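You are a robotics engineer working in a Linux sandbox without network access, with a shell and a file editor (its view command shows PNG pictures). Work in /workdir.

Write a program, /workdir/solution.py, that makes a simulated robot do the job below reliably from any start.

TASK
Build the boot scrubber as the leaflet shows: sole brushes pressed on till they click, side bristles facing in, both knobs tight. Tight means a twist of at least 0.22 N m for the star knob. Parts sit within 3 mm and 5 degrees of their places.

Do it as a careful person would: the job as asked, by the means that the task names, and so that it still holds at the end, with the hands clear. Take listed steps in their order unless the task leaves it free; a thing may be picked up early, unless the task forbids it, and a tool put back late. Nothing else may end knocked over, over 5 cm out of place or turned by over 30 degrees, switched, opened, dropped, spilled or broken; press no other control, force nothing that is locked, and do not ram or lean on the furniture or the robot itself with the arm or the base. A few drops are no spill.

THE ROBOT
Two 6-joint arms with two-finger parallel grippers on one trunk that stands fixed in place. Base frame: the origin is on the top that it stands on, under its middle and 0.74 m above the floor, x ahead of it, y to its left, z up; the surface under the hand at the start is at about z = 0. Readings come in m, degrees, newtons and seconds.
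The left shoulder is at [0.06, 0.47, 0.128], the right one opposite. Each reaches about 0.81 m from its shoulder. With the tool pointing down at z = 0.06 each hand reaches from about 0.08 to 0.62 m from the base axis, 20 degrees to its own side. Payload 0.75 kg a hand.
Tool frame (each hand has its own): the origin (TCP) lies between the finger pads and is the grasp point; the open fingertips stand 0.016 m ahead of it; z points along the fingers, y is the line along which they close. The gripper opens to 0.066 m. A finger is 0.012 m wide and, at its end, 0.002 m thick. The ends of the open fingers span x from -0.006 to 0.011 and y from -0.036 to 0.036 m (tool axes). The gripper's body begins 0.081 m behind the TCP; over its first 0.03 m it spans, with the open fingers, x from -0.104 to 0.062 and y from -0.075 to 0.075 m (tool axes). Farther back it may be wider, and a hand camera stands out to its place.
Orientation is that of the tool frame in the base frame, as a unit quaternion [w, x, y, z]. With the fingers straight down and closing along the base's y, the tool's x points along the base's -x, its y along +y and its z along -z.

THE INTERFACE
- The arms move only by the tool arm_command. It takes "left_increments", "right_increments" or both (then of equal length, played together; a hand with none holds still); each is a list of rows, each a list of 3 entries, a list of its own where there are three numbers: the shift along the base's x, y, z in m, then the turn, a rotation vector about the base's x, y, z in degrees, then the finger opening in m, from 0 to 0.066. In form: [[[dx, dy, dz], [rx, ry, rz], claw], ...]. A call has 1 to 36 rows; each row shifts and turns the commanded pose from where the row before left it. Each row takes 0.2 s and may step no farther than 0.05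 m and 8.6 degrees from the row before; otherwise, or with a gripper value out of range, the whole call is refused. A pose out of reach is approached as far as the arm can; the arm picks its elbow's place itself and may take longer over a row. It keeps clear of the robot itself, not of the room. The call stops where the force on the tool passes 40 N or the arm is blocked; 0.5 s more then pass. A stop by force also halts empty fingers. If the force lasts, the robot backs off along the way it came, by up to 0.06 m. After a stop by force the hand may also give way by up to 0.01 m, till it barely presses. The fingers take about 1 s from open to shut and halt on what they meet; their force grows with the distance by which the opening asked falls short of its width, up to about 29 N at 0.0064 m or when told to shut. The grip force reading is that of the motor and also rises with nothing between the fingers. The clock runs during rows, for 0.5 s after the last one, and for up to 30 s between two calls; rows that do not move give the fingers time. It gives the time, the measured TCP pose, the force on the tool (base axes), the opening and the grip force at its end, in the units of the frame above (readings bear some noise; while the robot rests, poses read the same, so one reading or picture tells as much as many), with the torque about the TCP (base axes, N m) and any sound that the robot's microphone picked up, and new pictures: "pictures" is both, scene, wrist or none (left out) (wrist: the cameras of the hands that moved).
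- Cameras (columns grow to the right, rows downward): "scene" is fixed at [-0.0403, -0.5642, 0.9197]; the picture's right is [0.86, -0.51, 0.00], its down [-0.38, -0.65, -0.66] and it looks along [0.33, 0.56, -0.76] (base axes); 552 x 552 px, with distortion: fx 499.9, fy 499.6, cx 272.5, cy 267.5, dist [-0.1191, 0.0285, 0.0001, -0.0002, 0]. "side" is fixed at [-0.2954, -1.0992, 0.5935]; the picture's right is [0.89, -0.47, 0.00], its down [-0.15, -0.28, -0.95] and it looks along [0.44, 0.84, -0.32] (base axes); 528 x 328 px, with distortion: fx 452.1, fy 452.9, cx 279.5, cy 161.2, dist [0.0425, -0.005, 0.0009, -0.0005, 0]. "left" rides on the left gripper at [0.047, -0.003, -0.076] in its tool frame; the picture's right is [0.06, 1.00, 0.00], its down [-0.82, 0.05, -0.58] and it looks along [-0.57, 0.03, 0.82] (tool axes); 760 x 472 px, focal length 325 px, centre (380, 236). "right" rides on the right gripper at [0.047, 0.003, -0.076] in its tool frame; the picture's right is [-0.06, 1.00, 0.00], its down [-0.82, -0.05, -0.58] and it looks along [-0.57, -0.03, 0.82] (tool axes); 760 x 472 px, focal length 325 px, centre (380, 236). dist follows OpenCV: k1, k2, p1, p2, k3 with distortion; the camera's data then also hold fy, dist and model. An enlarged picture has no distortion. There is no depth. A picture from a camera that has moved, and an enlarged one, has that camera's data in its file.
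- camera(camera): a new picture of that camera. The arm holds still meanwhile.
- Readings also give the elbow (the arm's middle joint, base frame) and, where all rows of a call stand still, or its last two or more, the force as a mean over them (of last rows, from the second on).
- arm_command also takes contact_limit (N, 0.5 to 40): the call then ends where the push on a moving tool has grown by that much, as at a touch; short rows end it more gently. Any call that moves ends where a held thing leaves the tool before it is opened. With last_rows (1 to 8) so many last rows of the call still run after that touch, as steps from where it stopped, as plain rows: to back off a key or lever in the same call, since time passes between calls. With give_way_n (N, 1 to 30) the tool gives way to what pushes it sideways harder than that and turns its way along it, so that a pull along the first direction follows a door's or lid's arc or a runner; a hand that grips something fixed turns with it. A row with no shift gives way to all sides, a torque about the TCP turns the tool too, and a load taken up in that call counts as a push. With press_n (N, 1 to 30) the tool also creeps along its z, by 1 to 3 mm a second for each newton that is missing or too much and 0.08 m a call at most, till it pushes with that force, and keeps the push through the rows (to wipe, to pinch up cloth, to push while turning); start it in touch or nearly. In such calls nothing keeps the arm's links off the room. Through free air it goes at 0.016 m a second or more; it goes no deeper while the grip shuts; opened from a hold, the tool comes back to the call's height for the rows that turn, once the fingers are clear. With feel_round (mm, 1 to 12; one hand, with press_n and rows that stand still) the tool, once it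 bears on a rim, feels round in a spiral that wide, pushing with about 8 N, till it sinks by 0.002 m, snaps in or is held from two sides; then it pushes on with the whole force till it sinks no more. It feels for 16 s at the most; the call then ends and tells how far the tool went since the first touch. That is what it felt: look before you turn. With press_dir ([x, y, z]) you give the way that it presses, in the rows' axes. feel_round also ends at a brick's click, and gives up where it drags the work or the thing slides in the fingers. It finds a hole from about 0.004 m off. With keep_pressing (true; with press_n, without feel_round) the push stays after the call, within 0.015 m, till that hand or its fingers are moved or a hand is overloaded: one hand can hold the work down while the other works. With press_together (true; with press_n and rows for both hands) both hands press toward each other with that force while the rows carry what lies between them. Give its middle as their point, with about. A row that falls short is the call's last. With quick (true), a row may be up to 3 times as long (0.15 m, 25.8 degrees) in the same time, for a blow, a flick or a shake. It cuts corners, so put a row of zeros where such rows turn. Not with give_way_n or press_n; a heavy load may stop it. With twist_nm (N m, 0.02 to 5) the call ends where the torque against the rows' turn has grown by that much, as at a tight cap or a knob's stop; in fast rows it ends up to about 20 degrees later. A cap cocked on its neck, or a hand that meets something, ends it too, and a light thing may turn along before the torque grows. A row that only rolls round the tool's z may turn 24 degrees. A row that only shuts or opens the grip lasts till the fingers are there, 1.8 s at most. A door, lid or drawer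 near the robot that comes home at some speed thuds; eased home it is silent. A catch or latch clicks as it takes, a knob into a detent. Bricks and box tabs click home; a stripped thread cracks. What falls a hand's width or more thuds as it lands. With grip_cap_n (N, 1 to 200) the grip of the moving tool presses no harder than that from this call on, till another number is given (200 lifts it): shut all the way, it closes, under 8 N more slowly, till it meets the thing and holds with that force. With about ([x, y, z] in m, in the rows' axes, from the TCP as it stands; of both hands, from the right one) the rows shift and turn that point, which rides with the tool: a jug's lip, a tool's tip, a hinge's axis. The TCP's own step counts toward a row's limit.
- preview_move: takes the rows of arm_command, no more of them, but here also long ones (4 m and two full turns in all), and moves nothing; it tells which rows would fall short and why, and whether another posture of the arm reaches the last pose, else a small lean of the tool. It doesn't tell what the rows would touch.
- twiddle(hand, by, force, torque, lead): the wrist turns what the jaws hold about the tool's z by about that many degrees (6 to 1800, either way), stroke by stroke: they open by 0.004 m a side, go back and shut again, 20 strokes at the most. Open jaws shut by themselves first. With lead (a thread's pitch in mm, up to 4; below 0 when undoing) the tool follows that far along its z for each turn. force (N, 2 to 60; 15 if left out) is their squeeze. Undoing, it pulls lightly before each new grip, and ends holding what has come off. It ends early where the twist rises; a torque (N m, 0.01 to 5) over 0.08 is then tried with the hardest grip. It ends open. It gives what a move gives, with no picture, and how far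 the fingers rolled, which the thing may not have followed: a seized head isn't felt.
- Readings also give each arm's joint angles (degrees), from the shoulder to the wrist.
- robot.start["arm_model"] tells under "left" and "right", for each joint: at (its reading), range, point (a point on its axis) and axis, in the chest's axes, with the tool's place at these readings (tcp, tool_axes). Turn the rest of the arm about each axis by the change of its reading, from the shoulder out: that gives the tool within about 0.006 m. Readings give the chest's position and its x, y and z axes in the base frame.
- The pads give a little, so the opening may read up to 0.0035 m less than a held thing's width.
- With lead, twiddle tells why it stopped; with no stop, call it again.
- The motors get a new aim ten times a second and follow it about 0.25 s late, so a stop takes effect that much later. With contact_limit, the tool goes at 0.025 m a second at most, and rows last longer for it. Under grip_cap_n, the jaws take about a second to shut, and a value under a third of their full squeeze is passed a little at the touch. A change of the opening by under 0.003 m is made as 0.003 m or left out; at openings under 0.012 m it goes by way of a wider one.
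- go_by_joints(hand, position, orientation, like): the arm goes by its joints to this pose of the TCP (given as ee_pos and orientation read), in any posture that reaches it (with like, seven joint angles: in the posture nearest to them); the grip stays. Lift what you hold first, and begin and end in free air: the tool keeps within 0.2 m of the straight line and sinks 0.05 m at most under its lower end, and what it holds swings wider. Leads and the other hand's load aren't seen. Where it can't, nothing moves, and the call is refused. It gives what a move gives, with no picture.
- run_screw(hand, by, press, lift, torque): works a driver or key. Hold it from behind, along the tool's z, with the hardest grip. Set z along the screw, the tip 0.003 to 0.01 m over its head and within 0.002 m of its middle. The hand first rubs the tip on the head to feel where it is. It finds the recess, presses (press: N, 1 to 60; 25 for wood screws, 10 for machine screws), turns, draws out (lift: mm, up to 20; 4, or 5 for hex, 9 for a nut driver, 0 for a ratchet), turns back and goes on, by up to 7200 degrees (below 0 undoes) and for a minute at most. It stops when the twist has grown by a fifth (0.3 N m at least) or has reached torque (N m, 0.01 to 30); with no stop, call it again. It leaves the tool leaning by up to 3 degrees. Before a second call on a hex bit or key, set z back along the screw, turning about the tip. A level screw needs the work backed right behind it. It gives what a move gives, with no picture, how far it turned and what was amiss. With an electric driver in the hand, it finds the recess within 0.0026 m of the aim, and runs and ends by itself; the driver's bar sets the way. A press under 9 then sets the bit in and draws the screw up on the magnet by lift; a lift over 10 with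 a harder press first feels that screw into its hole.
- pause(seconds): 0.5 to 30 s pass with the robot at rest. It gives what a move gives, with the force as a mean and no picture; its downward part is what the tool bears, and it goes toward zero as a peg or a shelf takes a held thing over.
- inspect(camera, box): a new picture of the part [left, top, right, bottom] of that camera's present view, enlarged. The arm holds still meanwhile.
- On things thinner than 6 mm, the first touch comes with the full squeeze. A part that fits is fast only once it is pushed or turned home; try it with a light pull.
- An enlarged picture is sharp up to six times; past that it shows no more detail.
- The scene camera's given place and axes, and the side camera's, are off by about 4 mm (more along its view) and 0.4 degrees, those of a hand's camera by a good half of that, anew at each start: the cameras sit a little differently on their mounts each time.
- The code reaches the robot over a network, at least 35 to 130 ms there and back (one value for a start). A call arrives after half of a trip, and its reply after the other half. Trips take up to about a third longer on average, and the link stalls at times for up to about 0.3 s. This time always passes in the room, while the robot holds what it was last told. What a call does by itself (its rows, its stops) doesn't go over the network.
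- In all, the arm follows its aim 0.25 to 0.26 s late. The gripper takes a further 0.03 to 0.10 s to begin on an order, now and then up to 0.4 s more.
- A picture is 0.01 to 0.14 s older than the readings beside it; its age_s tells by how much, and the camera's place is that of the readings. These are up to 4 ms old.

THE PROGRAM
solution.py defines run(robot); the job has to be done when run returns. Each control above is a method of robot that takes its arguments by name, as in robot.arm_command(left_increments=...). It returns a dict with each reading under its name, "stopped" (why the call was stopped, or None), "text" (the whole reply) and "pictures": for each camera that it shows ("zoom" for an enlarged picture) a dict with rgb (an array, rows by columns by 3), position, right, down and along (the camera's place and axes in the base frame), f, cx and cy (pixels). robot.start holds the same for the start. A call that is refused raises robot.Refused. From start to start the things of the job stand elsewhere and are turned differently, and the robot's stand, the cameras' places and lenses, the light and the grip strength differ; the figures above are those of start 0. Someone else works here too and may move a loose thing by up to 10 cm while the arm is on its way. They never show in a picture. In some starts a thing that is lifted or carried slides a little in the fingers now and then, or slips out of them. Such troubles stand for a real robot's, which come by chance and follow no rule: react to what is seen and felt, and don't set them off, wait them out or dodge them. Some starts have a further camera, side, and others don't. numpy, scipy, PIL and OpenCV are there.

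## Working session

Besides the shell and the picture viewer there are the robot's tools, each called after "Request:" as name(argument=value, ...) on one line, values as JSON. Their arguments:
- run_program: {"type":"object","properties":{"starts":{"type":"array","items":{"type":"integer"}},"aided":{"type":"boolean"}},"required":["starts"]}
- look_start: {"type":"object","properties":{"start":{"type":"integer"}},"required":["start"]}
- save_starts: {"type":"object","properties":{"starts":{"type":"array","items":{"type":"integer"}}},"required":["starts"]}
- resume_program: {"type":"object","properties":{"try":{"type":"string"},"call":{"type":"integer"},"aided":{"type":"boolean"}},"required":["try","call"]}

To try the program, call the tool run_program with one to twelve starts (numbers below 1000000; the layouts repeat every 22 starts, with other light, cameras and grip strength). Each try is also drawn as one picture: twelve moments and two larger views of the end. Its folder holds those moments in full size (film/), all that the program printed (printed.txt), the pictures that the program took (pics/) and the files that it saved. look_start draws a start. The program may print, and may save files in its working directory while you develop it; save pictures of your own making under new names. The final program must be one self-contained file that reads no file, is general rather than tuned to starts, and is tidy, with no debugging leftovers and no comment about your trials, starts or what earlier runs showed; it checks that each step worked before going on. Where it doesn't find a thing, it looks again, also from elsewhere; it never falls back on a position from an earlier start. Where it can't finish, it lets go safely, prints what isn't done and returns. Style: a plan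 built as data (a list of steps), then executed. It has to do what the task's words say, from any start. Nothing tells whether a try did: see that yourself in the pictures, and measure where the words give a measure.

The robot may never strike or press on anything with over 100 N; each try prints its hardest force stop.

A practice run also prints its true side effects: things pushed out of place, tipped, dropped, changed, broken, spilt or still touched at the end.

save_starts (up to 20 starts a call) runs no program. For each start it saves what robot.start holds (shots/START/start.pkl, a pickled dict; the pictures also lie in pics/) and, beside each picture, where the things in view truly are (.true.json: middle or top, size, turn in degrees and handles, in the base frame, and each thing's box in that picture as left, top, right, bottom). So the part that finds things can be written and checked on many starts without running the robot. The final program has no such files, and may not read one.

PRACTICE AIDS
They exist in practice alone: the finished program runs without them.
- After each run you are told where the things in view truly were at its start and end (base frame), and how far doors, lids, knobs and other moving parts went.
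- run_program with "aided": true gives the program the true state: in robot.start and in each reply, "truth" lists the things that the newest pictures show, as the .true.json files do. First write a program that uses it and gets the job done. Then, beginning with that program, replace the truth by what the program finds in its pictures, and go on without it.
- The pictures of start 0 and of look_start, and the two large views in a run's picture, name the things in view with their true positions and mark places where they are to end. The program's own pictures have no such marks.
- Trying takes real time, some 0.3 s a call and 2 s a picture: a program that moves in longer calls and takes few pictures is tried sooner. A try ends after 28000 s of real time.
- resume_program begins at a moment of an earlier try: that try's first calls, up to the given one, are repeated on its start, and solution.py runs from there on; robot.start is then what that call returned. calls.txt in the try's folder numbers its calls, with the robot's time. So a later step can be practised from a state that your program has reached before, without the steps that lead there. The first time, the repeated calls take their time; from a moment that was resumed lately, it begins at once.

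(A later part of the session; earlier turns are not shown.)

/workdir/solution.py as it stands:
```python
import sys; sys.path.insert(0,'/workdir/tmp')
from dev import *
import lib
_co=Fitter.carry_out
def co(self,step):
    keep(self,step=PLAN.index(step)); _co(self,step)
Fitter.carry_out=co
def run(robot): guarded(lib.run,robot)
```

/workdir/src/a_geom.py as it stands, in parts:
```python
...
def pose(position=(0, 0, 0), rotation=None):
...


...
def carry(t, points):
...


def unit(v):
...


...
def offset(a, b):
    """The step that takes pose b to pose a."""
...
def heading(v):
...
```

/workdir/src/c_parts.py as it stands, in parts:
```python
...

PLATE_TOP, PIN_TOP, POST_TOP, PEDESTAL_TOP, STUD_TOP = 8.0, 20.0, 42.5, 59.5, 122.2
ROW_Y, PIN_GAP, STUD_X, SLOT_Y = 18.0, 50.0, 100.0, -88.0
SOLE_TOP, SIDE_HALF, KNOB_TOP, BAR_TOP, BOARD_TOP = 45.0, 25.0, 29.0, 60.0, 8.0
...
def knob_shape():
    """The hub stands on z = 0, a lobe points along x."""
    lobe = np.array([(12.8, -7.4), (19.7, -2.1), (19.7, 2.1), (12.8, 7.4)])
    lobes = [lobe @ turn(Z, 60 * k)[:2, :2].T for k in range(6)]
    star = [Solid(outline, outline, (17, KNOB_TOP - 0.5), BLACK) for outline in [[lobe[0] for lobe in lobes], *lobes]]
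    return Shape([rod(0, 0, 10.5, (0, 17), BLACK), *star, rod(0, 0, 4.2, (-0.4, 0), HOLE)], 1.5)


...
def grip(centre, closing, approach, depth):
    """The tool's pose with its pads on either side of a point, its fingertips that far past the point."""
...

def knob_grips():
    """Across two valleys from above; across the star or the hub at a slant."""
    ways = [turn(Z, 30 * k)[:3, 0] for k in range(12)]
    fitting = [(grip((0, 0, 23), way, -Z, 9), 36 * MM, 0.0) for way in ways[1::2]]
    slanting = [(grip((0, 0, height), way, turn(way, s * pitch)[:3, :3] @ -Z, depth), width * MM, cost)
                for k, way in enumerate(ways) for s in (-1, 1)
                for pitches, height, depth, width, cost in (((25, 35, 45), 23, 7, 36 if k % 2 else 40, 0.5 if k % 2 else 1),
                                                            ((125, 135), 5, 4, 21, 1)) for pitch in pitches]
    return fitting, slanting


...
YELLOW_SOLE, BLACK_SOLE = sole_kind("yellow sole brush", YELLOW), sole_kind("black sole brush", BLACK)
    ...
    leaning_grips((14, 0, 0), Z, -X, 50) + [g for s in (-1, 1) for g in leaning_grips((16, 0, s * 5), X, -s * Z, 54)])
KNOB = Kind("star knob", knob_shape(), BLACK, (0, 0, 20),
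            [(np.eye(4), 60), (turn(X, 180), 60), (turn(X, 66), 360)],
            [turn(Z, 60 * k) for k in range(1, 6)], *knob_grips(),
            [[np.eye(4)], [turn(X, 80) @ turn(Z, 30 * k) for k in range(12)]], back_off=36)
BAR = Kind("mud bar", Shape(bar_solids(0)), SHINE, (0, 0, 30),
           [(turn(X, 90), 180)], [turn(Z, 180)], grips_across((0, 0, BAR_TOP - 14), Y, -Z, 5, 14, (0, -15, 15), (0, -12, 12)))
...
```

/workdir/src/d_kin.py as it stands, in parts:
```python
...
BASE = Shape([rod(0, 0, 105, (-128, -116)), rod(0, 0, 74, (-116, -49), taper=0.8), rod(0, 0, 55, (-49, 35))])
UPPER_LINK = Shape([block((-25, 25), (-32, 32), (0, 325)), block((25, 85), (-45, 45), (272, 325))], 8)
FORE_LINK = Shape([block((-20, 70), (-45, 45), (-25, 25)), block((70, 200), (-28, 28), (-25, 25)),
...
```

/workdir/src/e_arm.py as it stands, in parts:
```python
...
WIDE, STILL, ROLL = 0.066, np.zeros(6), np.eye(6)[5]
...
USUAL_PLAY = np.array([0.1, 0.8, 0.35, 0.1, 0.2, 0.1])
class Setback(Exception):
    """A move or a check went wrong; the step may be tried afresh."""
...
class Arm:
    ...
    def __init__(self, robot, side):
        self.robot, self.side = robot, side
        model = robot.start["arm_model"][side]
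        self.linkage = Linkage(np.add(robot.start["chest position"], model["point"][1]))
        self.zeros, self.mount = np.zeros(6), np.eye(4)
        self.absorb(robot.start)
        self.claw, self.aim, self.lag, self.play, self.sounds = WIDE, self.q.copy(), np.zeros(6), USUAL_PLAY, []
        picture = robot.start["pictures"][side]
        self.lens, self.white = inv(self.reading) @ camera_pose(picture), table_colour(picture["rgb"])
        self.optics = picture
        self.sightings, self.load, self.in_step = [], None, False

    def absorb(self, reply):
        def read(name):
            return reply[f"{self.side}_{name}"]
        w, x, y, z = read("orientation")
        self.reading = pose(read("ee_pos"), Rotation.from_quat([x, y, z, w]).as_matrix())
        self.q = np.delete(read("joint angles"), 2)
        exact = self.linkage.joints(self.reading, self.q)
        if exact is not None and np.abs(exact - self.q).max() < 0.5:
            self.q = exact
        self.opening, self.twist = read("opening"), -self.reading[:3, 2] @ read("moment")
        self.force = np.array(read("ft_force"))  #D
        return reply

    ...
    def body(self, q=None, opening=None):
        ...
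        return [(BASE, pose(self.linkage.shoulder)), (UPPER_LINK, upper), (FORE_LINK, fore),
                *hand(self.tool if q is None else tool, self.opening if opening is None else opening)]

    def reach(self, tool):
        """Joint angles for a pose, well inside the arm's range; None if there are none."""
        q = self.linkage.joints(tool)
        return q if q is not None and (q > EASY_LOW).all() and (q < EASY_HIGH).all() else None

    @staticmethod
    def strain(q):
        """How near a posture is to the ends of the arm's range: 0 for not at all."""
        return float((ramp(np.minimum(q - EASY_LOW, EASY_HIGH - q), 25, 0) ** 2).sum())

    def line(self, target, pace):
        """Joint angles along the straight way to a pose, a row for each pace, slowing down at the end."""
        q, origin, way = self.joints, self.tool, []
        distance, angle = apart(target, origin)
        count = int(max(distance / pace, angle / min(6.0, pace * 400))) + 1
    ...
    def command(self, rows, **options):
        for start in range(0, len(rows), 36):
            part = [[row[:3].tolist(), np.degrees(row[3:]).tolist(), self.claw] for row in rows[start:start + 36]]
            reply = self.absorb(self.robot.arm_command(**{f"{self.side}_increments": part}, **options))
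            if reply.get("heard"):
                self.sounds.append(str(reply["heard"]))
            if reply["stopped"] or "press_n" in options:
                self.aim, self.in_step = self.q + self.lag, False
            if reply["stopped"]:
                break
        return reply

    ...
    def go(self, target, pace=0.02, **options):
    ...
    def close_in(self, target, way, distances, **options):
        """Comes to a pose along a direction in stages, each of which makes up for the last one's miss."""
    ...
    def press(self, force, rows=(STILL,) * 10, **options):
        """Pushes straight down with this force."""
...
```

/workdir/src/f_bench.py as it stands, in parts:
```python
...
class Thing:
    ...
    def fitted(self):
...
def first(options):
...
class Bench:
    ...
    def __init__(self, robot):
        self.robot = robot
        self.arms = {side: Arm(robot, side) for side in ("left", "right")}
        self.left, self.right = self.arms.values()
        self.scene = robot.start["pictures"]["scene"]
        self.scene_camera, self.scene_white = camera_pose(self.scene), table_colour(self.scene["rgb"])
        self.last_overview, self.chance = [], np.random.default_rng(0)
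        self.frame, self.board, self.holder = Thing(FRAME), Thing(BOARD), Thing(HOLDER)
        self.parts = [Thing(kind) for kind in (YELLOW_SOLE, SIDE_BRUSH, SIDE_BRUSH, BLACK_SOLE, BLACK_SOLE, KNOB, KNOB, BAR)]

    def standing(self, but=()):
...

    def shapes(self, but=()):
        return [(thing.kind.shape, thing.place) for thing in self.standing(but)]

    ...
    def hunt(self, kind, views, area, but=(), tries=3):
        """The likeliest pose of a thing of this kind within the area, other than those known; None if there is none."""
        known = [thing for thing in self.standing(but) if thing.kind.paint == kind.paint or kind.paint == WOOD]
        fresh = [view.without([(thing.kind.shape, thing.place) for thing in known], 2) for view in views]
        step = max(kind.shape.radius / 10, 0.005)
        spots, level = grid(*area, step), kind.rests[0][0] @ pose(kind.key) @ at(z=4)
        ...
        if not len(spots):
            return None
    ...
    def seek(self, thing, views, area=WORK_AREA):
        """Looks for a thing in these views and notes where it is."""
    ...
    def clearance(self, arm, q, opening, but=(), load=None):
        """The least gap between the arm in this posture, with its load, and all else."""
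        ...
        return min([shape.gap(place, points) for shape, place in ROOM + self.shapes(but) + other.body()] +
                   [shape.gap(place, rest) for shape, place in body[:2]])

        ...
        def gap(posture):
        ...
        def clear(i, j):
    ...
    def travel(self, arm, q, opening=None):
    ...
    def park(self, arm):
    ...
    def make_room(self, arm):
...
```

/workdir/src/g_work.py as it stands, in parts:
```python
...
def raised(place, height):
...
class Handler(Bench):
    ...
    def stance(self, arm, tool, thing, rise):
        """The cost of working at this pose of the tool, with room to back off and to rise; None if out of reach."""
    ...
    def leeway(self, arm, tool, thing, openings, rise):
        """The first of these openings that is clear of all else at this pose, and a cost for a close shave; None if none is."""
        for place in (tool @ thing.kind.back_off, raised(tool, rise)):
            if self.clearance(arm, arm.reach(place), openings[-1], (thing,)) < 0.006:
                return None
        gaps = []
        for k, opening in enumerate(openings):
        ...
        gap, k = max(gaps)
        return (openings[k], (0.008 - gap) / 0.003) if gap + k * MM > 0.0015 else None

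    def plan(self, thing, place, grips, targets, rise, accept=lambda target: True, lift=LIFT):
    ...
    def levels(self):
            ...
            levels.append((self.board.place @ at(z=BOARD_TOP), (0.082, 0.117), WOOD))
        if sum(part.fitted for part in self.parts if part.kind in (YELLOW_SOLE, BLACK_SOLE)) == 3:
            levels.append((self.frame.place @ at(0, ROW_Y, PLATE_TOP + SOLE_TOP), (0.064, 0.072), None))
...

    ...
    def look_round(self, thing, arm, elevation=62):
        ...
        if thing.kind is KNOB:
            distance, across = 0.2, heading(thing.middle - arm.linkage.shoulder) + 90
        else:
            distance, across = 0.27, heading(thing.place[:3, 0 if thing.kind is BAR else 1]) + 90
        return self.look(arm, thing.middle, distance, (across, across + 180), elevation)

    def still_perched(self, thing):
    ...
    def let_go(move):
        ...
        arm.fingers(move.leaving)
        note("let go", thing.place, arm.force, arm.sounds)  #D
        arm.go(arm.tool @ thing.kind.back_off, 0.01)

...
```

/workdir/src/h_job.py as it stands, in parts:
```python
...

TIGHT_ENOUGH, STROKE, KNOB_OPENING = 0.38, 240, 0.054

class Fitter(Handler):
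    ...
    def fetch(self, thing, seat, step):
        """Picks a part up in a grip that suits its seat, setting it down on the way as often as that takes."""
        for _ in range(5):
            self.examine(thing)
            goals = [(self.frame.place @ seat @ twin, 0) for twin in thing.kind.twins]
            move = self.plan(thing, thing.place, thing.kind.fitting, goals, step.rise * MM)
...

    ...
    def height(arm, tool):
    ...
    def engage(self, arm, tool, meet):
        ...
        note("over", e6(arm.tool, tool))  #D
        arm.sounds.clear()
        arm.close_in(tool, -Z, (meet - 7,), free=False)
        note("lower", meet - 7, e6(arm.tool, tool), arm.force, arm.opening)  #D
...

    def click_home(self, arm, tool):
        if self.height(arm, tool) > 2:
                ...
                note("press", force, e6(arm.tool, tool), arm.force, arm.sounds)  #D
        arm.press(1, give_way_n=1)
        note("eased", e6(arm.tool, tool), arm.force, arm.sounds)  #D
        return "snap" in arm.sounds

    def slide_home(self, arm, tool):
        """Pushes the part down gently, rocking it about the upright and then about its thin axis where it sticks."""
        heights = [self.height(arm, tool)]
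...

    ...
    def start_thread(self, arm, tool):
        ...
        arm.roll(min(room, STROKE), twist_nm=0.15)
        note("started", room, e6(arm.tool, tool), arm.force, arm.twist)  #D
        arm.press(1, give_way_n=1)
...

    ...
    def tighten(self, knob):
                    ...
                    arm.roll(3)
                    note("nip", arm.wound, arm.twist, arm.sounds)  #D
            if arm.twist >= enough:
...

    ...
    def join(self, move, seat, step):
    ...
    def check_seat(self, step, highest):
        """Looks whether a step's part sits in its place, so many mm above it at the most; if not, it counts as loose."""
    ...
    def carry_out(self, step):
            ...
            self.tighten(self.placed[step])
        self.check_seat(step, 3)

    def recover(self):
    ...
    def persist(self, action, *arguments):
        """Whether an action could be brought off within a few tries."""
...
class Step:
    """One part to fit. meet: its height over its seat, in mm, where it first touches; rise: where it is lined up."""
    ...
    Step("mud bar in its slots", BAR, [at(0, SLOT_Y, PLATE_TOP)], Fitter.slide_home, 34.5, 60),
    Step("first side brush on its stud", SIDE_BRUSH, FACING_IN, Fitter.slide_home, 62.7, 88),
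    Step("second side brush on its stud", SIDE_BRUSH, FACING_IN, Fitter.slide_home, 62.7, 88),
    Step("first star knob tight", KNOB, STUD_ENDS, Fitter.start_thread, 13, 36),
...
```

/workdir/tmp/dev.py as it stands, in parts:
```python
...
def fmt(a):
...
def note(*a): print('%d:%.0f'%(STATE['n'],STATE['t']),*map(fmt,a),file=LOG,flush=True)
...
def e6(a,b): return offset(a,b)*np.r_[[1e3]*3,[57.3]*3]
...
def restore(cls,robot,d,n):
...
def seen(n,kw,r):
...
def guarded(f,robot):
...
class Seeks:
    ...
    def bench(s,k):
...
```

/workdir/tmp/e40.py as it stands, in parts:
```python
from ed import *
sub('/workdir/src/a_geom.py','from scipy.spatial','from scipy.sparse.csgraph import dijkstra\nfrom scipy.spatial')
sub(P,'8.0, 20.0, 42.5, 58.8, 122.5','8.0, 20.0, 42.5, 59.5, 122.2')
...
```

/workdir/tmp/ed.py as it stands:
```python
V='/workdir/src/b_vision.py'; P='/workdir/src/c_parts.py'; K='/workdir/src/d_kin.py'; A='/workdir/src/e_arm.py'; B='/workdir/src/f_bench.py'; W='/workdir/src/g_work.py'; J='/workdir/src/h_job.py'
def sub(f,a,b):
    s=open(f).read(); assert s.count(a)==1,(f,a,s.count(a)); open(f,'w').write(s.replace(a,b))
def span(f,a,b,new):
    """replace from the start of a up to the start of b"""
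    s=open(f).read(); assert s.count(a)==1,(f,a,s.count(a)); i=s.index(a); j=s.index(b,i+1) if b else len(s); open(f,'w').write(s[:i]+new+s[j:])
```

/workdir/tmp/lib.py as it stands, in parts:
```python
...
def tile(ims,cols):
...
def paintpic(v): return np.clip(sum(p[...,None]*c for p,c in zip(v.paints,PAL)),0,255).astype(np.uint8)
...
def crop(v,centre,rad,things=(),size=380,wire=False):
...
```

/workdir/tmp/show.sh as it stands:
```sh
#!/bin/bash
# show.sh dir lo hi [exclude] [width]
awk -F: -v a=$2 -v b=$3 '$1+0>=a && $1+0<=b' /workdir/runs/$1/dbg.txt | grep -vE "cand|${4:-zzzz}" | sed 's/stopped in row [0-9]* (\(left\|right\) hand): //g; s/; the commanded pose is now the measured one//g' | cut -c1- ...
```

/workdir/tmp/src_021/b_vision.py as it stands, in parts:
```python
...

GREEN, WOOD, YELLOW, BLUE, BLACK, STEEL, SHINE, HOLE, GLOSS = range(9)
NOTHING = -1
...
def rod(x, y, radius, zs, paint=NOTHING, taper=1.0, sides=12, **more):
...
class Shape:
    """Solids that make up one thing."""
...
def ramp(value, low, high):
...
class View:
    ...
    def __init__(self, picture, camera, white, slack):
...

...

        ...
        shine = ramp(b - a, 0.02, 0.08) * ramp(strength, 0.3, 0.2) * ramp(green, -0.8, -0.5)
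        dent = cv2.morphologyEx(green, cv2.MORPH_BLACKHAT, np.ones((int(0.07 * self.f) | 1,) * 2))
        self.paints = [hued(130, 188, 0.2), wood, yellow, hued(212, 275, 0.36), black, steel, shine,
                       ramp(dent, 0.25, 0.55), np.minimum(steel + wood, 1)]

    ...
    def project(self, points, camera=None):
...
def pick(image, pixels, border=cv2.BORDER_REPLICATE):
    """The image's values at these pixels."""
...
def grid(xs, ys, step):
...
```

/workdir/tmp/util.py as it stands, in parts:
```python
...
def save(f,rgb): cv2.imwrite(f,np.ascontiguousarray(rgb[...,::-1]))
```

```bash
cd /workdir; sed -n 56,76p runs/011_start3/dbg.txt | cut -c1-150; sed -n 68,80p runs/013_start5/dbg.txt | sed 's/stopped in row.*heard/../' | cut -c1-150; grep -hE "eased|press 30|let go" runs/025_start{1,3,9,12}/dbg.txt | grep -E "snap" | cut -c1-110
```

```text
48:111   cand mud bar in its holder 360 <192.6 -126.3 0.5|y-10.2 t0.8> 0.151 0.971 1.15 0.0243 0 0 0
48:111   cand mud bar in its holder 360 <189.3 -145.7 0.8|y170.1 t1.0> 0.131 0.978 0.965 0.00766 0 0 0
48:111   cand mud bar in its holder 360 <505.6 135.5 0.1|y-168.6 t0.1> 0.0582 0.827 2.74 -0.0454 0 0 0
48:111 seek mud bar <480.6 149.2 6.8|y-2.2 t0.8>
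48:111   cand board 180 <331.3 358.9 0.4|y-179.7 t0.1> 0.853 0.713 1.59 -0.329 0 0 0
48:111   cand board 180 <335.4 346.5 -0.2|y-171.3 t0.5> 0.183 0.656 1.64 -0.413 0 0 0
48:111   cand board 180 <327.8 356.3 0.8|y135.5 t0.5> 0.0524 0.647 1.34 -0.453 0 0 0
48:111 seek board <331.3 358.9 0.4|y-179.7 t0.1>
48:111 KEPT 0
49:111 frame 0.747 [0.02 0.03 -0.00 -0.00 0.00 0.00]
51:111   cand black sole brush 180 <293.6 381.7 8.3|y178.6 t0.6> 0.209 0.708 1.02 0.224 0 0 0
51:111   cand black sole brush 180 <338.6 382.6 11.2|y-176.1 t0.7> 0.205 0.497 1.16 -0.123 0 0 0
51:111   cand black sole brush 360 <296.8 406.2 17.7|y3.3 t79.0> 0.38 0.614 1.65 0.19 0 0 6.27
75:172 eased [0.94 0.38 -0.48 -0.55 -0.29 -0.11] [2.80 -3.00 -2.70] (snap)
76:174 let go <326.4 104.8 7.9|y-176.3 t0.6> [0.90 0.20 -1.00] (snap)
108:247 let go <471.6 488.5 8.9|y179.8 t31.5> [-1.10 0.90 0.40] (snap)
133:293 eased [1.09 0.16 -0.81 -0.10 -0.74 0.01] [5.30 -5.40 -4.80] (snap)
134:295 let go <323.2 154.7 7.5|y-176.2 t0.7> [-1.00 1.20 1.50] (snap)
166:368 let go <358.9 354.8 17.4|y-29.8 t31.8> [-1.70 0.50 0.60] (snap)
191:416 press 30 [0.71 0.27 -1.59 -1.55 -1.20 0.17] [-4.10 5.60 32.6] (snap)
192:419 eased [0.53 0.39 -1.29 -1.88 -1.45 0.18] [4.30 -6.80 -2.70] (snap)
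193:420 let go <329.6 54.4 6.2|y-175.9 t2.4> [2.30 -2.30 0.40] (snap pop)
74:177 eased [-0.52 0.25 0.69 -1.10 0.19 0.31] [-1.60 0.50 0.90] (snap)
75:178 let go <295.0 104.6 9.2|y-177.4 t1.1> [-0.30 0.40 0.40] (snap)
105:237 let go <329.0 340.0 16.6|y-29.7 t32.1> [0.80 0.00 -0.40] (snap)
129:284 eased [0.21 0.15 0.15 -0.82 -0.61 0.05] [-0.10 -0.10 1.90] (snap)
130:285 let go <293.9 155.4 8.8|y-177.6 t1.1> [-0.30 0.10 0.30] (snap)
162:361 let go <331.8 350.9 16.1|y-44.7 t31.7> [0.70 -0.50 -0.60] (snap)
188:416 press 30 [0.46 1.17 -2.16 -1.88 -1.71 -0.01] [-3.20 3.90 30.1] (snap)
189:418 eased [0.36 1.18 -2.07 -1.99 -1.83 0.11] [2.70 -5.90 -0.70] (snap)
190:420 let go <298.5 54.5 5.1|y-177.6 t2.7> [-0.70 2.00 -0.80] (snap)
77:183 eased [-0.30 -0.15 0.18 -0.79 -0.42 -0.03] [3.00 -5.00 -9.40] (snap)
78:185 let go <211.1 116.4 8.1|y81.3 t0.7> [-0.80 -1.40 0.10] (snap)
168:360 press 30 [0.10 -0.13 0.37 -1.06 -1.08 0.25] [-2.00 4.30 32.8] (snap)
169:363 eased [-0.47 0.78 0.78 -0.81 -1.03 0.34] [3.20 -4.50 2.20] (snap)
170:364 let go <259.5 112.4 9.1|y82.6 t1.3> [4.40 -4.00 2.70] (snap)
201:438 let go <350.1 397.9 16.0|y179.9 t31.5> [0.10 -0.80 -0.40] (snap)
226:488 press 30 [0.33 -0.40 -4.03 -1.43 -0.27 -0.14] [-1.00 2.60 30.2] (snap)
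227:491 eased [-0.53 2.62 -3.83 -1.34 -0.19 -0.55] [1.10 -4.40 2.70] (snap)
228:492 let go <159.0 129.3 3.5|y82.0 t1.1> [-0.10 -2.90 0.80] (snap)
95:219 eased [-0.49 -0.63 5.39 -0.48 -0.30 0.19] [2.90 -8.20 -9.90] (snap)
96:220 let go <204.0 140.8 13.2|y94.3 t0.5> [0.40 1.00 -1.60] (snap)
127:296 let go <303.8 348.4 14.8|y-59.7 t31.8> [0.90 -0.10 0.40] (snap)
154:354 press 30 [-0.11 -0.54 -3.48 -1.67 -0.53 -0.07] [-1.20 2.50 30.7] (snap)
155:356 eased [-0.59 1.38 -2.95 -1.51 -0.37 -0.07] [2.50 -4.40 -6.40] (snap)
156:358 let go <253.4 146.2 4.1|y94.2 t1.3> [2.30 -2.90 0.70] (snap)
186:418 let go <315.7 338.7 15.8|y165.3 t31.4> [-1.70 -0.30 0.50] (snap)
265:552 press 30 [-0.60 -0.21 0.49 -0.60 -0.45 -0.07] [-1.10 4.00 33.2] (snap)
266:555 eased [-0.78 3.81 0.91 -0.52 -0.36 -0.56] [2.50 -7.20 -8.30] (snap)
267:556 let go <152.4 144.9 9.0|y93.8 t0.7> [0.50 -2.10 -0.50] (snap)
```

```bash
cd /workdir; cat > tmp/t45.py <<'E'
import sys; sys.path.insert(0,'/workdir/tmp')
from dev import *
S=Seeks('025_start12'); ims=[]
for k in S.seeks:
    if k['n'] in (396,509):
        b,t,V=S.bench(k); b.seek(t,V,*k['args'])
        tr=at(409,211,0)
        for v in V:
            ims.append(crop(v,np.array([.409,.211,.02]),.04,[],300))
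            w=copy.copy(v); w.rgb=paintpic(v); ims.append(crop(w,np.array([.409,.211,.02]),.04,[],300))
save('/workdir/tmp/k.png',tile(ims,4))
E
python tmp/t45.py | cut -c1-150
```

```text
0:0   cand star knob 60 <410.2 209.7 -3.9|y107.6 t0.7> 0.628 0.616 1.99 0.383 0 0 1.32
0:0   cand star knob 60 <412.5 211.6 39.7|y-72.5 t179.8> 0.331 0.626 1.96 0.253 0 2 0.0664
0:0   cand star knob 360 <423.7 224.6 12.3|y45.0 t66.0> 0.386 0.667 1.79 0.454 0.00158 1 0
0:0   cand star knob 360 <426.9 215.4 13.5|y39.1 t69.6> 0.169 0.605 1.78 0.317 0 0 1.73
0:0   cand star knob 360 <407.8 226.4 16.8|y119.8 t63.2> 0.194 0.57 1.74 0.153 0 0 0.915
0:0 seek star knob <423.7 224.6 12.3|y45.0 t66.0>
0:0   cand star knob 60 <410.4 209.5 -4.0|y107.3 t0.8> 0.619 0.606 1.99 0.36 0 0 1.42
0:0   cand star knob 60 <412.4 211.3 39.7|y-72.5 t180.0> 0.319 0.616 1.96 0.232 0 1.99 0.206
0:0   cand star knob 360 <423.7 224.5 12.3|y45.2 t66.5> 0.399 0.663 1.8 0.451 0.00635 1 0
0:0   cand star knob 360 <406.2 225.3 16.1|y115.3 t61.9> 0.166 0.551 1.8 0.133 0 0 0
0:0   cand star knob 360 <425.4 206.7 16.2|y32.2 t66.8> 0.224 0.537 1.77 0.0995 0 0 5.46
0:0 seek star knob <423.7 224.5 12.3|y45.2 t66.5>
```

View /workdir/tmp/k.png

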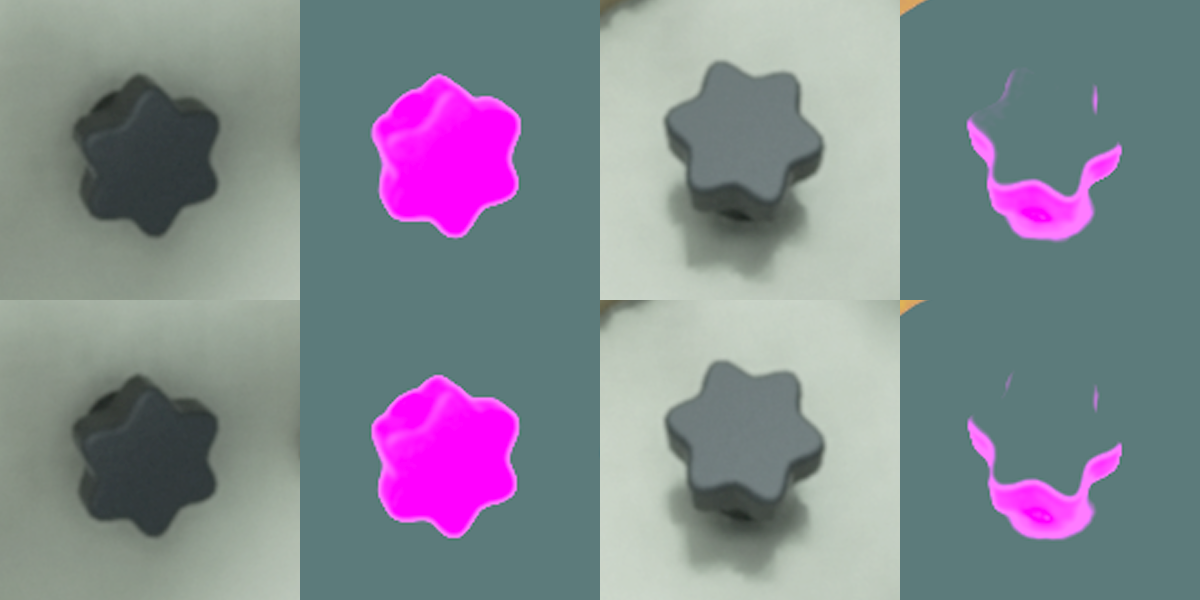

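```bash
cd /workdir; cp -r src tmp/src_025; cat > tmp/t46.py <<'E'
import sys,glob; sys.path.insert(0,'/workdir/tmp')
from dev import *
for d in ('025_start12','025_start1','025_start3','025_start9','020_start0','020_start13','020_start5'):
    S=Seeks(d); seen=set()
    for k in S.seeks:
        if k['thing'] in (8,9) and k['after'] is not None and len(k['views'])==2 and k['args'] and k['args'][0] is not WORK_AREA:
            p=k['after'] if not(d=='025_start12' and k['n']>390) else at(410,210,-3)
            key=tuple((p[:2,3]*50).round())
            if key in seen or p[2,2]<.95 or np.ptp(k['args'][0][0])>.2: continue
            seen.add(key); o=[]
            for v in map(S.view,k['views']):
                r,g,b=np.log(pick(v.tone,v.project(carry(p,grid((-.008,.008),(-.008,.008),.004)+[0,0,.029]))).mean(0))
                ring=carry(p,[(.033*np.cos(a),.033*np.sin(a),0) for a in np.linspace(0,6.28,24)])
                t=np.log(pick(v.tone,v.project(ring))); t=t[t[:,1].argmin()]
                o.append('top g%.2f b-a %.2f s%.2f | shade g%.2f b-a %.2f'%(g,b-r,np.hypot(r-g,b-g),t[1],t[2]-t[0]))
            print(d[4:],k['n'],' || '.join(o))
E
python tmp/t46.py
```

```text
start12 396 top g-1.54 b-a 0.23 s0.16 | shade g-1.62 b-a 0.25 || top g-0.58 b-a 0.16 s0.12 | shade g-0.60 b-a 0.16
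start1 364 top g-0.89 b-a 0.16 s0.11 | shade g-0.96 b-a 0.16 || top g-0.53 b-a 0.07 s0.05 | shade g-1.36 b-a 0.20
start1 385 top g-1.60 b-a 0.23 s0.16 | shade g-1.69 b-a 0.23 || top g-0.81 b-a 0.15 s0.11 | shade g-1.19 b-a -0.03
start1 482 top g-1.32 b-a 0.20 s0.14 | shade g-1.42 b-a 0.23 || top g-1.28 b-a 0.19 s0.13 | shade g-0.69 b-a 0.03
start3 340 top g-1.48 b-a 0.23 s0.16 | shade g-1.59 b-a 0.23 || top g-0.87 b-a 0.17 s0.12 | shade g-1.00 b-a 0.10
start3 456 top g-0.79 b-a 0.17 s0.12 | shade g-0.84 b-a 0.16 || top g-1.47 b-a 0.24 s0.17 | shade g-1.60 b-a 0.24
start9 355 top g-0.61 b-a 0.16 s0.12 | shade g-0.85 b-a 0.14 || top g-1.65 b-a 0.24 s0.17 | shade g-1.82 b-a 0.27
start9 453 top g-1.44 b-a 0.23 s0.17 | shade g-1.74 b-a 0.18 || top g-1.18 b-a 0.20 s0.14 | shade g-0.88 b-a 0.17
start9 483 top g-1.74 b-a 0.26 s0.18 | shade g-1.66 b-a 0.24 || top g-1.03 b-a 0.19 s0.14 | shade g-0.97 b-a 0.17
start0 277 top g-1.61 b-a 0.28 s0.20 | shade g-1.86 b-a 0.33 || top g-0.88 b-a 0.18 s0.14 | shade g-0.96 b-a 0.19
start0 305 top g-0.64 b-a 0.17 s0.13 | shade g-0.72 b-a 0.11 || top g-1.47 b-a 0.24 s0.18 | shade g-1.75 b-a 0.27
start5 347 top g-1.51 b-a 0.22 s0.15 | shade g-1.62 b-a 0.22 || top g-0.88 b-a 0.16 s0.11 | shade g-0.14 b-a 0.00
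start5 375 top g-1.60 b-a 0.22 s0.15 | shade g-1.67 b-a 0.24 || top g-0.76 b-a 0.15 s0.11 | shade g-1.07 b-a -0.03
```

```bash
cd /workdir; python - <<'E'
import sys; sys.path.insert(0,'tmp')
from ed import *
sub(V,"GREEN, WOOD, YELLOW, BLUE, BLACK, STEEL, SHINE, HOLE, GLOSS = range(9)","GREEN, WOOD, YELLOW, BLUE, BLACK, STEEL, SHINE, HOLE, GLOSS, PLASTIC = range(10)") if "range(9)" in open(V).read() else sub('/workdir/src/a_geom.py',"GLOSS = range(9)","GLOSS, PLASTIC = range(10)")
sub(V,"""        dent = cv2""","""        sheen = ramp(b - a, 0.04, 0.1) * ramp(strength, 0.3, 0.2) * ramp(green, -0.15, -0.35)
        dent = cv2""")
sub(V,"np.minimum(steel + wood, 1)]","np.minimum(steel + wood, 1), np.maximum(black, sheen)]")
sub(P,"(17, KNOB_TOP - 0.5), BLACK)","(17, KNOB_TOP - 0.5), PLASTIC)")
sub(P,"rod(0, 0, 10.5, (0, 17), BLACK)","rod(0, 0, 10.5, (0, 17), PLASTIC)")
sub(P,'knob_shape(), BLACK,','knob_shape(), PLASTIC,')
sub(P,"59.5, 122.2","60.0, 122.2")
sub(J,"62.7, 88),\n    Step(\"second","62.2, 88),\n    Step(\"second")
sub(J,"62.7, 88)","62.2, 88)")
sub(B,"""        known = [thing for thing in self.standing(but) if thing.kind.paint == kind.paint or kind.paint == WOOD]
""","""        known = [thing for thing in self.standing(but)
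                 if kind.paint in (thing.kind.paint, WOOD) or {kind.paint, thing.kind.paint} == {BLACK, PLASTIC}]
""")
sub(W,"""            distance, across = 0.2, heading(thing.middle - arm.linkage.shoulder) + 90
        else:
            distance, across = 0.27, heading(thing.place[:3, 0 if thing.kind is BAR else 1]) + 90
""","""            distance, across = 0.2, heading(thing.middle - arm.linkage.shoulder) + 90
        else:
            distance, across = 0.27, heading(thing.place[:3, 0 if thing.kind is BAR else 1]) + 90
        across += self.chance.uniform(-40, 40) * (self.setbacks > 0)
""")
sub(B,"self.last_overview, self.chance = [], np.random.default_rng(0)","self.last_overview, self.chance, self.setbacks = [], np.random.default_rng(0), 0")
sub(J,"""        for _ in range(5):
            try:
                action(*arguments)""","""        for self.setbacks in range(5):
            try:
                action(*arguments)""")
E
cat > tmp/t47.py <<'E'
import sys,io; sys.path.insert(0,'/workdir/tmp')
from dev import *
import dev; dev.LOG=io.StringIO()
d=sys.argv[1]; S=Seeks(d); o=[]
for k in S.seeks:
    if k['thing'] in (8,9):
        b,t,V=S.bench(k); b.seek(t,V,*k['args']); a=k['after']
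        if (a is None)!=(t.place is None): o.append('%d: %s -> %s'%(k['n'],fmt(a),fmt(t.place)))
        elif a is not None:
            dd=np.linalg.norm(carry(a,KNOB.key)-carry(t.place,KNOB.key))*1e3
            o.append('%.1f'%dd if dd<3 else '%d: %s -> %s'%(k['n'],fmt(a),fmt(t.place)))
print(d,' '.join(o))
E
ls runs/*/seeks.pkl | cut -d/ -f2 | tail -12 | xargs -P 6 -n 1 python tmp/t47.py | cut -c1-500; nproc
```

```text
021_start0 
022_start13 
024_start5 
023_start13 0.1 0.0
020_start13 0.0 0.0
020_start5 0.0 0.0 0.0 0.2
025_start1 0.0 0.0 0.0 0.1 0.0
026_start9 
020_start0 0.0 0.0 0.0 0.0
025_start3 0.0 0.1 0.0 0.0 0.1
025_start9 50: <176.7 489.1 -0.6|y106.8 t2.9> -> <489.0 307.7 0.5|y100.9 t2.4> 0.0 0.0 0.0 0.0 0.0 0.0 0.0
025_start12 0.0 0.0 396: <423.7 224.6 12.3|y45.0 t66.0> -> <410.6 210.4 -4.7|y107.4 t3.0> 0.0 0.3 509: <423.7 224.5 12.3|y45.2 t66.5> -> <410.5 210.2 -4.8|y107.3 t2.6> 0.0 521: <423.5 224.5 12.7|y44.7 t66.8> -> <410.2 210.2 -4.7|y107.4 t2.4> 0.0 533: None -> <410.3 209.9 -4.9|y107.2 t1.8> 0.0 551: <423.7 224.0 12.9|y45.2 t66.9> -> <410.1 210.1 -4.8|y107.3 t2.4> 0.0 563: <423.3 224.3 12.6|y44.5 t66.1> -> <410.2 210.0 -4.5|y107.2 t2.6> 0.0 575: <423.8 224.4 13.2|y44.8 t67.9> -> <410.6 210.0 -4.7|y
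2
```

```bash
cd /workdir; python - <<'E'
import sys; sys.path.insert(0,'tmp')
from ed import *
sub(K,"UPPER_LINK = ","BASE_BERTH = Shape([rod(0, 0, 100, (-128, -49), sides=24), rod(0, 0, 55, (-49, 35))])\nUPPER_LINK = ")
sub(B,"[shape.gap(place, rest) for shape, place in body[:2]])","[BASE_BERTH.gap(body[0][1], rest), UPPER_LINK.gap(body[1][1], rest)])")
sub(A,"""            if reply.get("heard"):
                self.sounds.append(str(reply["heard"]))
            if reply["stopped"] or""","""            if "out of reach" in reply["text"]:
                reply["stopped"] = reply["stopped"] or "a pose is out of reach"
            if reply["stopped"] or""")
sub(A,"""        self.force = np.array(read("ft_force"))  #D
""","""        heard = str(reply.get("heard"))
        self.clicks += heard.count("snap") - heard.count("pop")
        self.force = np.array(read("ft_force"))  #D
""")
sub(A,"self.zeros, self.mount = np.zeros(6), np.eye(4)","self.zeros, self.mount, self.clicks = np.zeros(6), np.eye(4), 0")
sub(A,"self.play, self.sounds = WIDE, self.q.copy(), np.zeros(6), USUAL_PLAY, []","self.play = WIDE, self.q.copy(), np.zeros(6), USUAL_PLAY")
sub(A,"""    @staticmethod
    def strain(q):""","""    def allows(self, tool, opening):
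        \"\"\"Whether the robot, which keeps the hand well away from its own base, would take the tool to a pose.\"\"\"
        offside = (self.linkage.shoulder - tool[:3, 3]) * (1, 1, 0)
        if np.linalg.norm(offside) > 0.2:
            return True
        aim = pose(0.003 * unit(offside)) @ self.linkage.tool(self.reach(tool) - self.zeros + self.lag)
        row = offset(aim, self.linkage.tool(self.aim))
        reply = self.robot.preview_move(**{f"{self.side}_increments": [[row[:3].tolist(), np.degrees(row[3:]).tolist(), opening]]})
        note("preview", tool, opening, reply["text"][-110:])  #D
        return "no clear posture" not in reply["text"]

    @staticmethod
    def strain(q):""")
sub(W,"""        return (openings[k], (0.008 - gap) / 0.003) if gap + k * MM > 0.0015 else None
""","""        if gap + k * MM < 0.0015 or not all(arm.allows(place, openings[k]) for place in (tool, *away)):
            return None
        return openings[k], (0.008 - gap) / 0.003
""")
sub(W,"""        for place in (tool @ thing.kind.back_off, raised(tool, rise)):
            if self.clearance(arm, arm.reach(place), openings[-1], (thing,)) < 0.006:
                return None
        gaps = []""","""        away, gaps = (tool @ thing.kind.back_off, raised(tool, rise)), []
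        if any(self.clearance(arm, arm.reach(place), openings[-1], (thing,)) < 0.006 for place in away):
            return None""")
sub(J,"        arm.sounds.clear()\n","")
span(J,"    def click_home(","    def slide_home(",'''    def clicked(self):
        """How many more things were heard to click home, and not to come off again, than there are sole brushes fitted."""
        return self.left.clicks + self.right.clicks - len(self.soles())

    def click_home(self, arm, tool):
        if self.height(arm, tool) > 2:
            arm.close_in(tool, -Z, (0,), free=False)
        for force in (16, 30, 30, 30):
            if self.clicked() < 1:
                arm.press(force, give_way_n=2)
                note("press", force, e6(arm.tool, tool), arm.force, arm.clicks)  #D
        clicked = self.clicked() > 0
        arm.press(EASY_PUSH, give_way_n=2)
        note("eased", e6(arm.tool, tool), arm.force, arm.clicks)  #D
        return clicked

    def press_again(self):
        """Presses the sole brushes home with shut fingers, the latest first, if one was heard to come off."""
        for sole, arm in itertools.product(reversed(self.soles()), self.arms.values()):
            tools = (sole.place @ twin @ grip((0, 0, SOLE_TOP), X, -Z, 0) for twin in sole.kind.twins)
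            tool = first(tool for tool in tools if self.stance(arm, tool, sole, 0) is not None)
            if self.clicked() < 0 and tool is not None:
                self.make_room(arm)
                self.travel(arm, arm.reach(raised(tool, 0.04)), 0)
                arm.close_in(tool, -Z, (20, 8, -2), free=False)
                for force in (16, 30, 30):
                    if self.clicked() < 0:
                        arm.press(force, give_way_n=2)
                        note("again", force, e6(arm.tool, tool), arm.force, arm.clicks)  #D
                arm.go(raised(tool, 0.04), 0.008, free=False)
                self.park(arm)
        if self.clicked() < 0:
            raise Setback("a sole brush has come off")

''')
sub(J,'''        arm.press(1, give_way_n=1)
        note("eased", e6(arm.tool, tool), arm.force, arm.sounds)  #D
        return heights''','''        arm.press(1, give_way_n=1)
        note("eased", e6(arm.tool, tool), arm.force)  #D
        return heights''')
sub(J,"Pushes the part down gently, rocking it about the upright and then about its thin axis where it sticks.","Pushes the part down gently, rocking it about the upright where it sticks.")
sub(J,'arm.twist, arm.sounds)','arm.twist)')
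sub(W,'arm.force, arm.sounds)','arm.force, arm.clicks)')
sub(J,"TIGHT_ENOUGH, STROKE, KNOB_OPENING = 0.38, 240, 0.054","EASY_PUSH, TIGHT_ENOUGH, STROKE, KNOB_OPENING = 5, 0.38, 240, 0.054")
sub(J,"        self.check_seat(step, 3)\n","        self.press_again()\n        self.check_seat(step, 4)\n")
sub(W,"""        if sum(part.fitted for part in self.parts if part.kind in (YELLOW_SOLE, BLACK_SOLE)) == 3:""","""        if len(self.soles()) == 3:""")
sub(B,"""    def shapes(self, but=()):""","""    def soles(self):
        return [part for part in self.parts if part.fitted and part.kind in (YELLOW_SOLE, BLACK_SOLE)]

    def shapes(self, but=()):""")
sub(P,"""def knob_grips():
    \"\"\"Across two valleys from above; across the star or the hub at a slant.\"\"\"""","""def knob_grips():
    \"\"\"Across two valleys from above; across the star or the hub at a slant.\"\"\"""")
sub(P,"(((25, 35, 45), 23, 7,","(((25, 35, 45, 55), 23, 7,")
E
sed -i 's/^    class R: start=pickle.load(open(f.\/workdir\/shots\/{s}\/start.pkl.,.rb.))/&; preview_move=staticmethod(lambda **k: dict(text=""))/' tmp/lib.py; grep -n "class R" tmp/lib.py; python tmp/t23.py 9 18 12 15 7 2 | cut -c1-200
```

```text
50:    class R: start=pickle.load(open(f'/workdir/shots/{s}/start.pkl','rb')); preview_move=staticmethod(lambda **k: dict(text=""))
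9 ye:L bl:L bl:l(31,35,8)L[4s] mu:L si:R si:R st:l(29,42,8)L+l st:L+l
18 ye:L bl:l(25,37,8)L[5s] bl:l(33,34,8)L[8s] mu:L si:L si:r(29,-15,0)R[3s] st:L+l st:L+l
12 ye:l(20,36,8)L[3s] bl:l(47,50,-0)L[5s] bl:l(30,37,8)L[5s] mu:L si:R si:R st:L+l st:L+l
15 ye:l(49,47,0)L[3s] bl:l(50,49,0)L[6s] bl:L mu:L si:r(35,-8,0)L si:R st:l(30,37,8)L+l st:L+l
7 ye:l(44,21,-0)L[6s] bl:l(47,49,0)L bl:l(44,49,0)L[4s] mu:L si:R si:R st:L+l st:L+l
2 ye:L bl:l(48,49,-0)L[4s] bl:l(25,34,8)L[6s] mu:L si:r(39,-15,0)L[5s] si:R st:L+l st:L+l
```

```bash
cd /workdir; grep KEPT runs/025_start9/dbg.txt | tr '\n' ' '; echo; grep KEPT runs/025_start12/dbg.txt | tr '\n' ' '; cat > tmp/stub_resume.py <<'E'
import sys; sys.path.insert(0,'/workdir/tmp')
from dev import *
D,N='DIR',CALL
def go(robot):
    b,m=restore(Fitter,robot,D,N); k=m['step']
    b.left.clicks=len(b.soles())-b.right.clicks
    EXTRA
    while k<len(PLAN) and k<=LAST and b.persist(b.carry_out,PLAN[k]): print('Done',k); k+=1
def run(robot): guarded(go,robot)
E
cat > tmp/mk.sh <<'E'
#!/bin/bash
# mk.sh dir call last [extra]
python - "$@" <<'P'
import sys
d,n,last=sys.argv[1:4]; e=sys.argv[4] if len(sys.argv)>4 else 'pass'
open('/workdir/solution.py','w').write(open('/workdir/tmp/stub_resume.py').read().replace('DIR',d).replace('CALL',n).replace('LAST',last).replace('EXTRA',e))
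P
E
chmod +x tmp/mk.sh
```

```text
50:115 KEPT 0 step 64:161 KEPT 0 seat step 87:212 KEPT 1 step 101:238 KEPT 1 seat step 179:391 KEPT 2 step 213:466 KEPT 2 seat step 237:518 KEPT 3 step 252:547 KEPT 3 seat step 274:597 KEPT 4 step 289:630 KEPT 4 seat step 310:683 KEPT 5 step 324:707 KEPT 5 seat step 348:770 KEPT 6 step 363:798 KEPT 6 seat step 391:853 KEPT arm 446:1037 KEPT 7 step 461:1058 KEPT 7 step 476:1078 KEPT 7 step 491:1098 KEPT 7 step 506:1126 KEPT 7 step 
48:107 KEPT 0 step 83:199 KEPT 0 seat step 105:248 KEPT 1 step 140:328 KEPT 1 seat step 165:381 KEPT 2 step 198:443 KEPT 2 seat step 276:580 KEPT 3 step 291:613 KEPT 3 seat step 315:670 KEPT 4 step 330:704 KEPT 4 seat step 353:768 KEPT 5 step 368:803 KEPT 5 seat step 389:853 KEPT 6 step 401:877 KEPT 6 step 416:914 KEPT 6 seat step 443:966 KEPT arm 502:1168 KEPT 7 step 514:1191 KEPT 7 step 526:1215 KEPT 7 step 556:1277 KEPT 7 step 568:1300 KEPT 7 step 
```

```bash
cd /workdir; tmp/mk.sh 025_start9 446 7 "b.left.clicks-=1; b.check_frame(); b.persist(lambda: (b.setbacks or b.press_again())); b.left.clicks+=1; b.last_overview=b.overview()"; cat solution.py | sed -n 4,9p
```

```text
def go(robot):
    b,m=restore(Fitter,robot,D,N); k=m['step']
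    b.left.clicks=len(b.soles())-b.right.clicks
    b.left.clicks-=1; b.check_frame(); b.persist(lambda: (b.setbacks or b.press_again())); b.left.clicks+=1; b.last_overview=b.overview()
    while k<len(PLAN) and k<=7 and b.persist(b.carry_out,PLAN[k]): print('Done',k); k+=1
def run(robot): guarded(go,robot)
```

Request:
resume_program(try="025_start9", call=446)

```text
start 9: the program ran to its end; ended at 1265 s after 155 calls; force stops 1, the hardest at 42 N; side effects: none; picture: runs/027_start9/film.png
truly, at the start (base frame, m): scrubber frame middle [0.213, 0.099, 0.061], turned -9.0 degrees; mud bar middle [0.452, 0.075, 0.038], turned -60.0 degrees; blue side brush middle [0.368, -0.08, 0.033], turned -98.0 degrees; blue side brush middle [0.219, -0.198, 0.033], turned 64.0 degrees; black sole brush middle [0.29, 0.355, 0.031], turned -90.0 degrees; yellow sole brush middle [0.29, 0.291, 0.031], turned -90.0 degrees; black sole brush middle [0.338, 0.478, 0.022], turned 64.0 degrees; star knob middle [0.183, 0.489, 0.015], turned 16.0 degrees; star knob middle [0.494, 0.307, 0.015], turned 131.0 degrees; yellow glove cap middle [0.4, -0.385, 0.036], turned -90.0 degrees; short tube middle [0.475, -0.385, 0.052], turned -90.0 degrees; long tube middle [0.475, -0.311, 0.082], turned -90.0 degrees; orange boot nozzle middle [0.383, -0.311, 0.048], turned -90.0 degrees; blower unit middle [0.316, -0.6, 0.043], turned -90.0 degrees; cover board middle [0.36, -0.348, 0.012], turned -90.0 degrees; sole brush board middle [0.33, 0.355, 0.004], turned -90.0 degrees
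truly, at the end (base frame, m): scrubber frame middle [0.209, 0.105, 0.061], turned -8.0 degrees; mud bar middle [0.196, 0.018, 0.038], turned -8.0 degrees; blue side brush middle [0.295, 0.11, 0.085], turned -8.0 degrees; blue side brush middle [0.129, 0.136, 0.085], turned 173.0 degrees; black sole brush middle [0.261, 0.116, 0.031], turned 172.0 degrees; yellow sole brush middle [0.212, 0.123, 0.031], turned 172.0 degrees; black sole brush middle [0.162, 0.13, 0.031], turned 172.0 degrees; star knob middle [0.183, 0.489, 0.015], turned 16.0 degrees; star knob middle [0.311, 0.109, 0.124], turned 101.0 degrees; sole brush board middle [0.33, 0.355, 0.004], turned -90.0 degrees; blower unit middle [0.316, -0.6, 0.043], turned -90.0 degrees; yellow glove cap middle [0.4, -0.385, 0.036], turned -90.0 degrees; blue filter cover middle [0.26, -0.348, 0.022], turned -90.0 degrees; orange boot nozzle middle [0.383, -0.311, 0.048], turned -90.0 degrees; short tube middle [0.475, -0.385, 0.052], turned -90.0 degrees; cover board middle [0.36, -0.348, 0.012], turned -90.0 degrees
Setback: a sole brush has come off
Setback: there is no way to get hold of the star knob
Setback: there is no way to get hold of the star knob
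Setback: there is no way to get hold of the star knob
Setback: there is no way to get hold of the star knob
Setback: there is no way to get hold of the star knob
```

```bash
cd /workdir; tmp/show.sh 027_start9 0 530 'seek|route|in step' 190 | head -50
```

```text
447:0 frame 0.771 [0.08 0.46 -0.01 -0.01 -0.01 0.15]
452:1051 again 16 [-13.9 0.69 0.41 -0.29 -2.46 0.11] [-0.40 -0.70 18.5] 2
453:1053 again 30 [-13.9 0.45 0.31 -0.86 -3.22 0.50] [-4.50 5.50 35.3] 2
454:1056 again 30 [-13.9 0.44 0.23 -0.72 -3.40 0.42] [-3.40 4.10 38.6] 2
462:1078 again 16 [15.6 -2.34 0.33 0.83 2.82 -0.98] [1.00 4.00 18.4] 2
463:1080 again 30 [15.9 -3.05 0.01 0.42 2.79 -0.83] [-2.00 7.80 36.2] 2
464:1083 again 30 [15.9 -3.05 0.11 0.42 2.79 -0.82] [0.10 3.10 34.9] 2
472:1103 again 16 [-0.18 -0.61 1.09 -0.21 -0.20 0.03] [-3.00 4.70 18.0] 2
473:1105 again 30 [0.31 -1.25 1.09 -0.68 -0.73 0.10] [-2.40 6.30 39.1] 2
474:1107    ! arm_command the force on the tool passed its limit at 42 N (the readings are from after the stop) the force on the tool passed its limit at 42 N (the readings are from after th
474:1107 again 30 [0.72 -1.47 1.51 -0.64 -1.15 -0.06] [0.40 0.50 -1.20] 2
477:1115 SETBACK a sole brush has come off
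480:1115 frame 0.746 [-1.16 0.29 -0.01 0.01 0.00 0.02]
486:1122 ground 0 [-3.09 -3.09 -3.05 -3.04] <180.7 488.1 0.3|y106.4 t2.1>
486:1122 plan star knob 5
486:1122 stage 1 17472
487:1122 preview <187.4 487.5 29.5|y76.4 t134.3> 0.062 aches the last pose from here; it does with the tool turned by [-20.0, 7.0, 21.0] degrees about the base axes)
488:1122 preview <185.0 488.1 31.4|y-103.6 t154.3> 0.062 eaches the last pose from here; it does with the tool turned by [-13.0, 4.0, 6.0] degrees about the base axes)
488:1122 plan star knob 61
489:1122 preview <187.4 487.5 29.5|y76.4 t134.3> 0.062 aches the last pose from here; it does with the tool turned by [-20.0, 7.0, 21.0] degrees about the base axes)
490:1122 preview <185.0 488.1 31.4|y-103.6 t154.3> 0.062 eaches the last pose from here; it does with the tool turned by [-13.0, 4.0, 6.0] degrees about the base axes)
490:1122 plan star knob 61
490:1122 stage 12 54651
491:1122 preview <187.4 487.5 29.5|y76.4 t134.3> 0.062 aches the last pose from here; it does with the tool turned by [-20.0, 7.0, 21.0] degrees about the base axes)
492:1122 preview <185.0 488.1 31.4|y-103.6 t154.3> 0.062 eaches the last pose from here; it does with the tool turned by [-13.0, 4.0, 6.0] degrees about the base axes)
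492:1122 plan star knob 61
493:1122 preview <187.4 487.5 29.5|y76.4 t134.3> 0.062 aches the last pose from here; it does with the tool turned by [-20.0, 7.0, 21.0] degrees about the base axes)
494:1122 preview <185.0 488.1 31.4|y-103.6 t154.3> 0.062 eaches the last pose from here; it does with the tool turned by [-13.0, 4.0, 6.0] degrees about the base axes)
494:1122 plan star knob 61
494:1122 stage 12 54651
495:1122 preview <187.4 487.5 29.5|y76.4 t134.3> 0.062 aches the last pose from here; it does with the tool turned by [-20.0, 7.0, 21.0] degrees about the base axes)
496:1122 preview <185.0 488.1 31.4|y-103.6 t154.3> 0.062 eaches the last pose from here; it does with the tool turned by [-13.0, 4.0, 6.0] degrees about the base axes)
496:1122 plan star knob 61
497:1122 preview <187.4 487.5 29.5|y76.4 t134.3> 0.062 aches the last pose from here; it does with the tool turned by [-20.0, 7.0, 21.0] degrees about the base axes)
498:1122 preview <185.0 488.1 31.4|y-103.6 t154.3> 0.062 eaches the last pose from here; it does with the tool turned by [-13.0, 4.0, 6.0] degrees about the base axes)
498:1122 plan star knob 61
498:1122 stage 12 54294
499:1122 preview <187.4 487.5 29.5|y76.4 t134.3> 0.062 aches the last pose from here; it does with the tool turned by [-20.0, 7.0, 21.0] degrees about the base axes)
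500:1122 preview <185.0 488.1 31.4|y-103.6 t154.3> 0.062 eaches the last pose from here; it does with the tool turned by [-13.0, 4.0, 6.0] degrees about the base axes)
500:1122 plan star knob 61
501:1122 preview <187.4 487.5 29.5|y76.4 t134.3> 0.062 aches the last pose from here; it does with the tool turned by [-20.0, 7.0, 21.0] degrees about the base axes)
502:1122 preview <185.0 488.1 31.4|y-103.6 t154.3> 0.062 eaches the last pose from here; it does with the tool turned by [-13.0, 4.0, 6.0] degrees about the base axes)
502:1122 plan star knob 61
502:1122 stage 12 54294
503:1122 preview <187.4 487.5 29.5|y76.4 t134.3> 0.062 aches the last pose from here; it does with the tool turned by [-20.0, 7.0, 21.0] degrees about the base axes)
504:1122 preview <185.0 488.1 31.4|y-103.6 t154.3> 0.062 eaches the last pose from here; it does with the tool turned by [-13.0, 4.0, 6.0] degrees about the base axes)
504:1122 plan star knob 61
505:1122 preview <187.4 487.5 29.5|y76.4 t134.3> 0.062 aches the last pose from here; it does with the tool turned by [-20.0, 7.0, 21.0] degrees about the base axes)
506:1122 preview <185.0 488.1 31.4|y-103.6 t154.3> 0.062 eaches the last pose from here; it does with the tool turned by [-13.0, 4.0, 6.0] degrees about the base axes)
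506:1122 plan star knob 61
```

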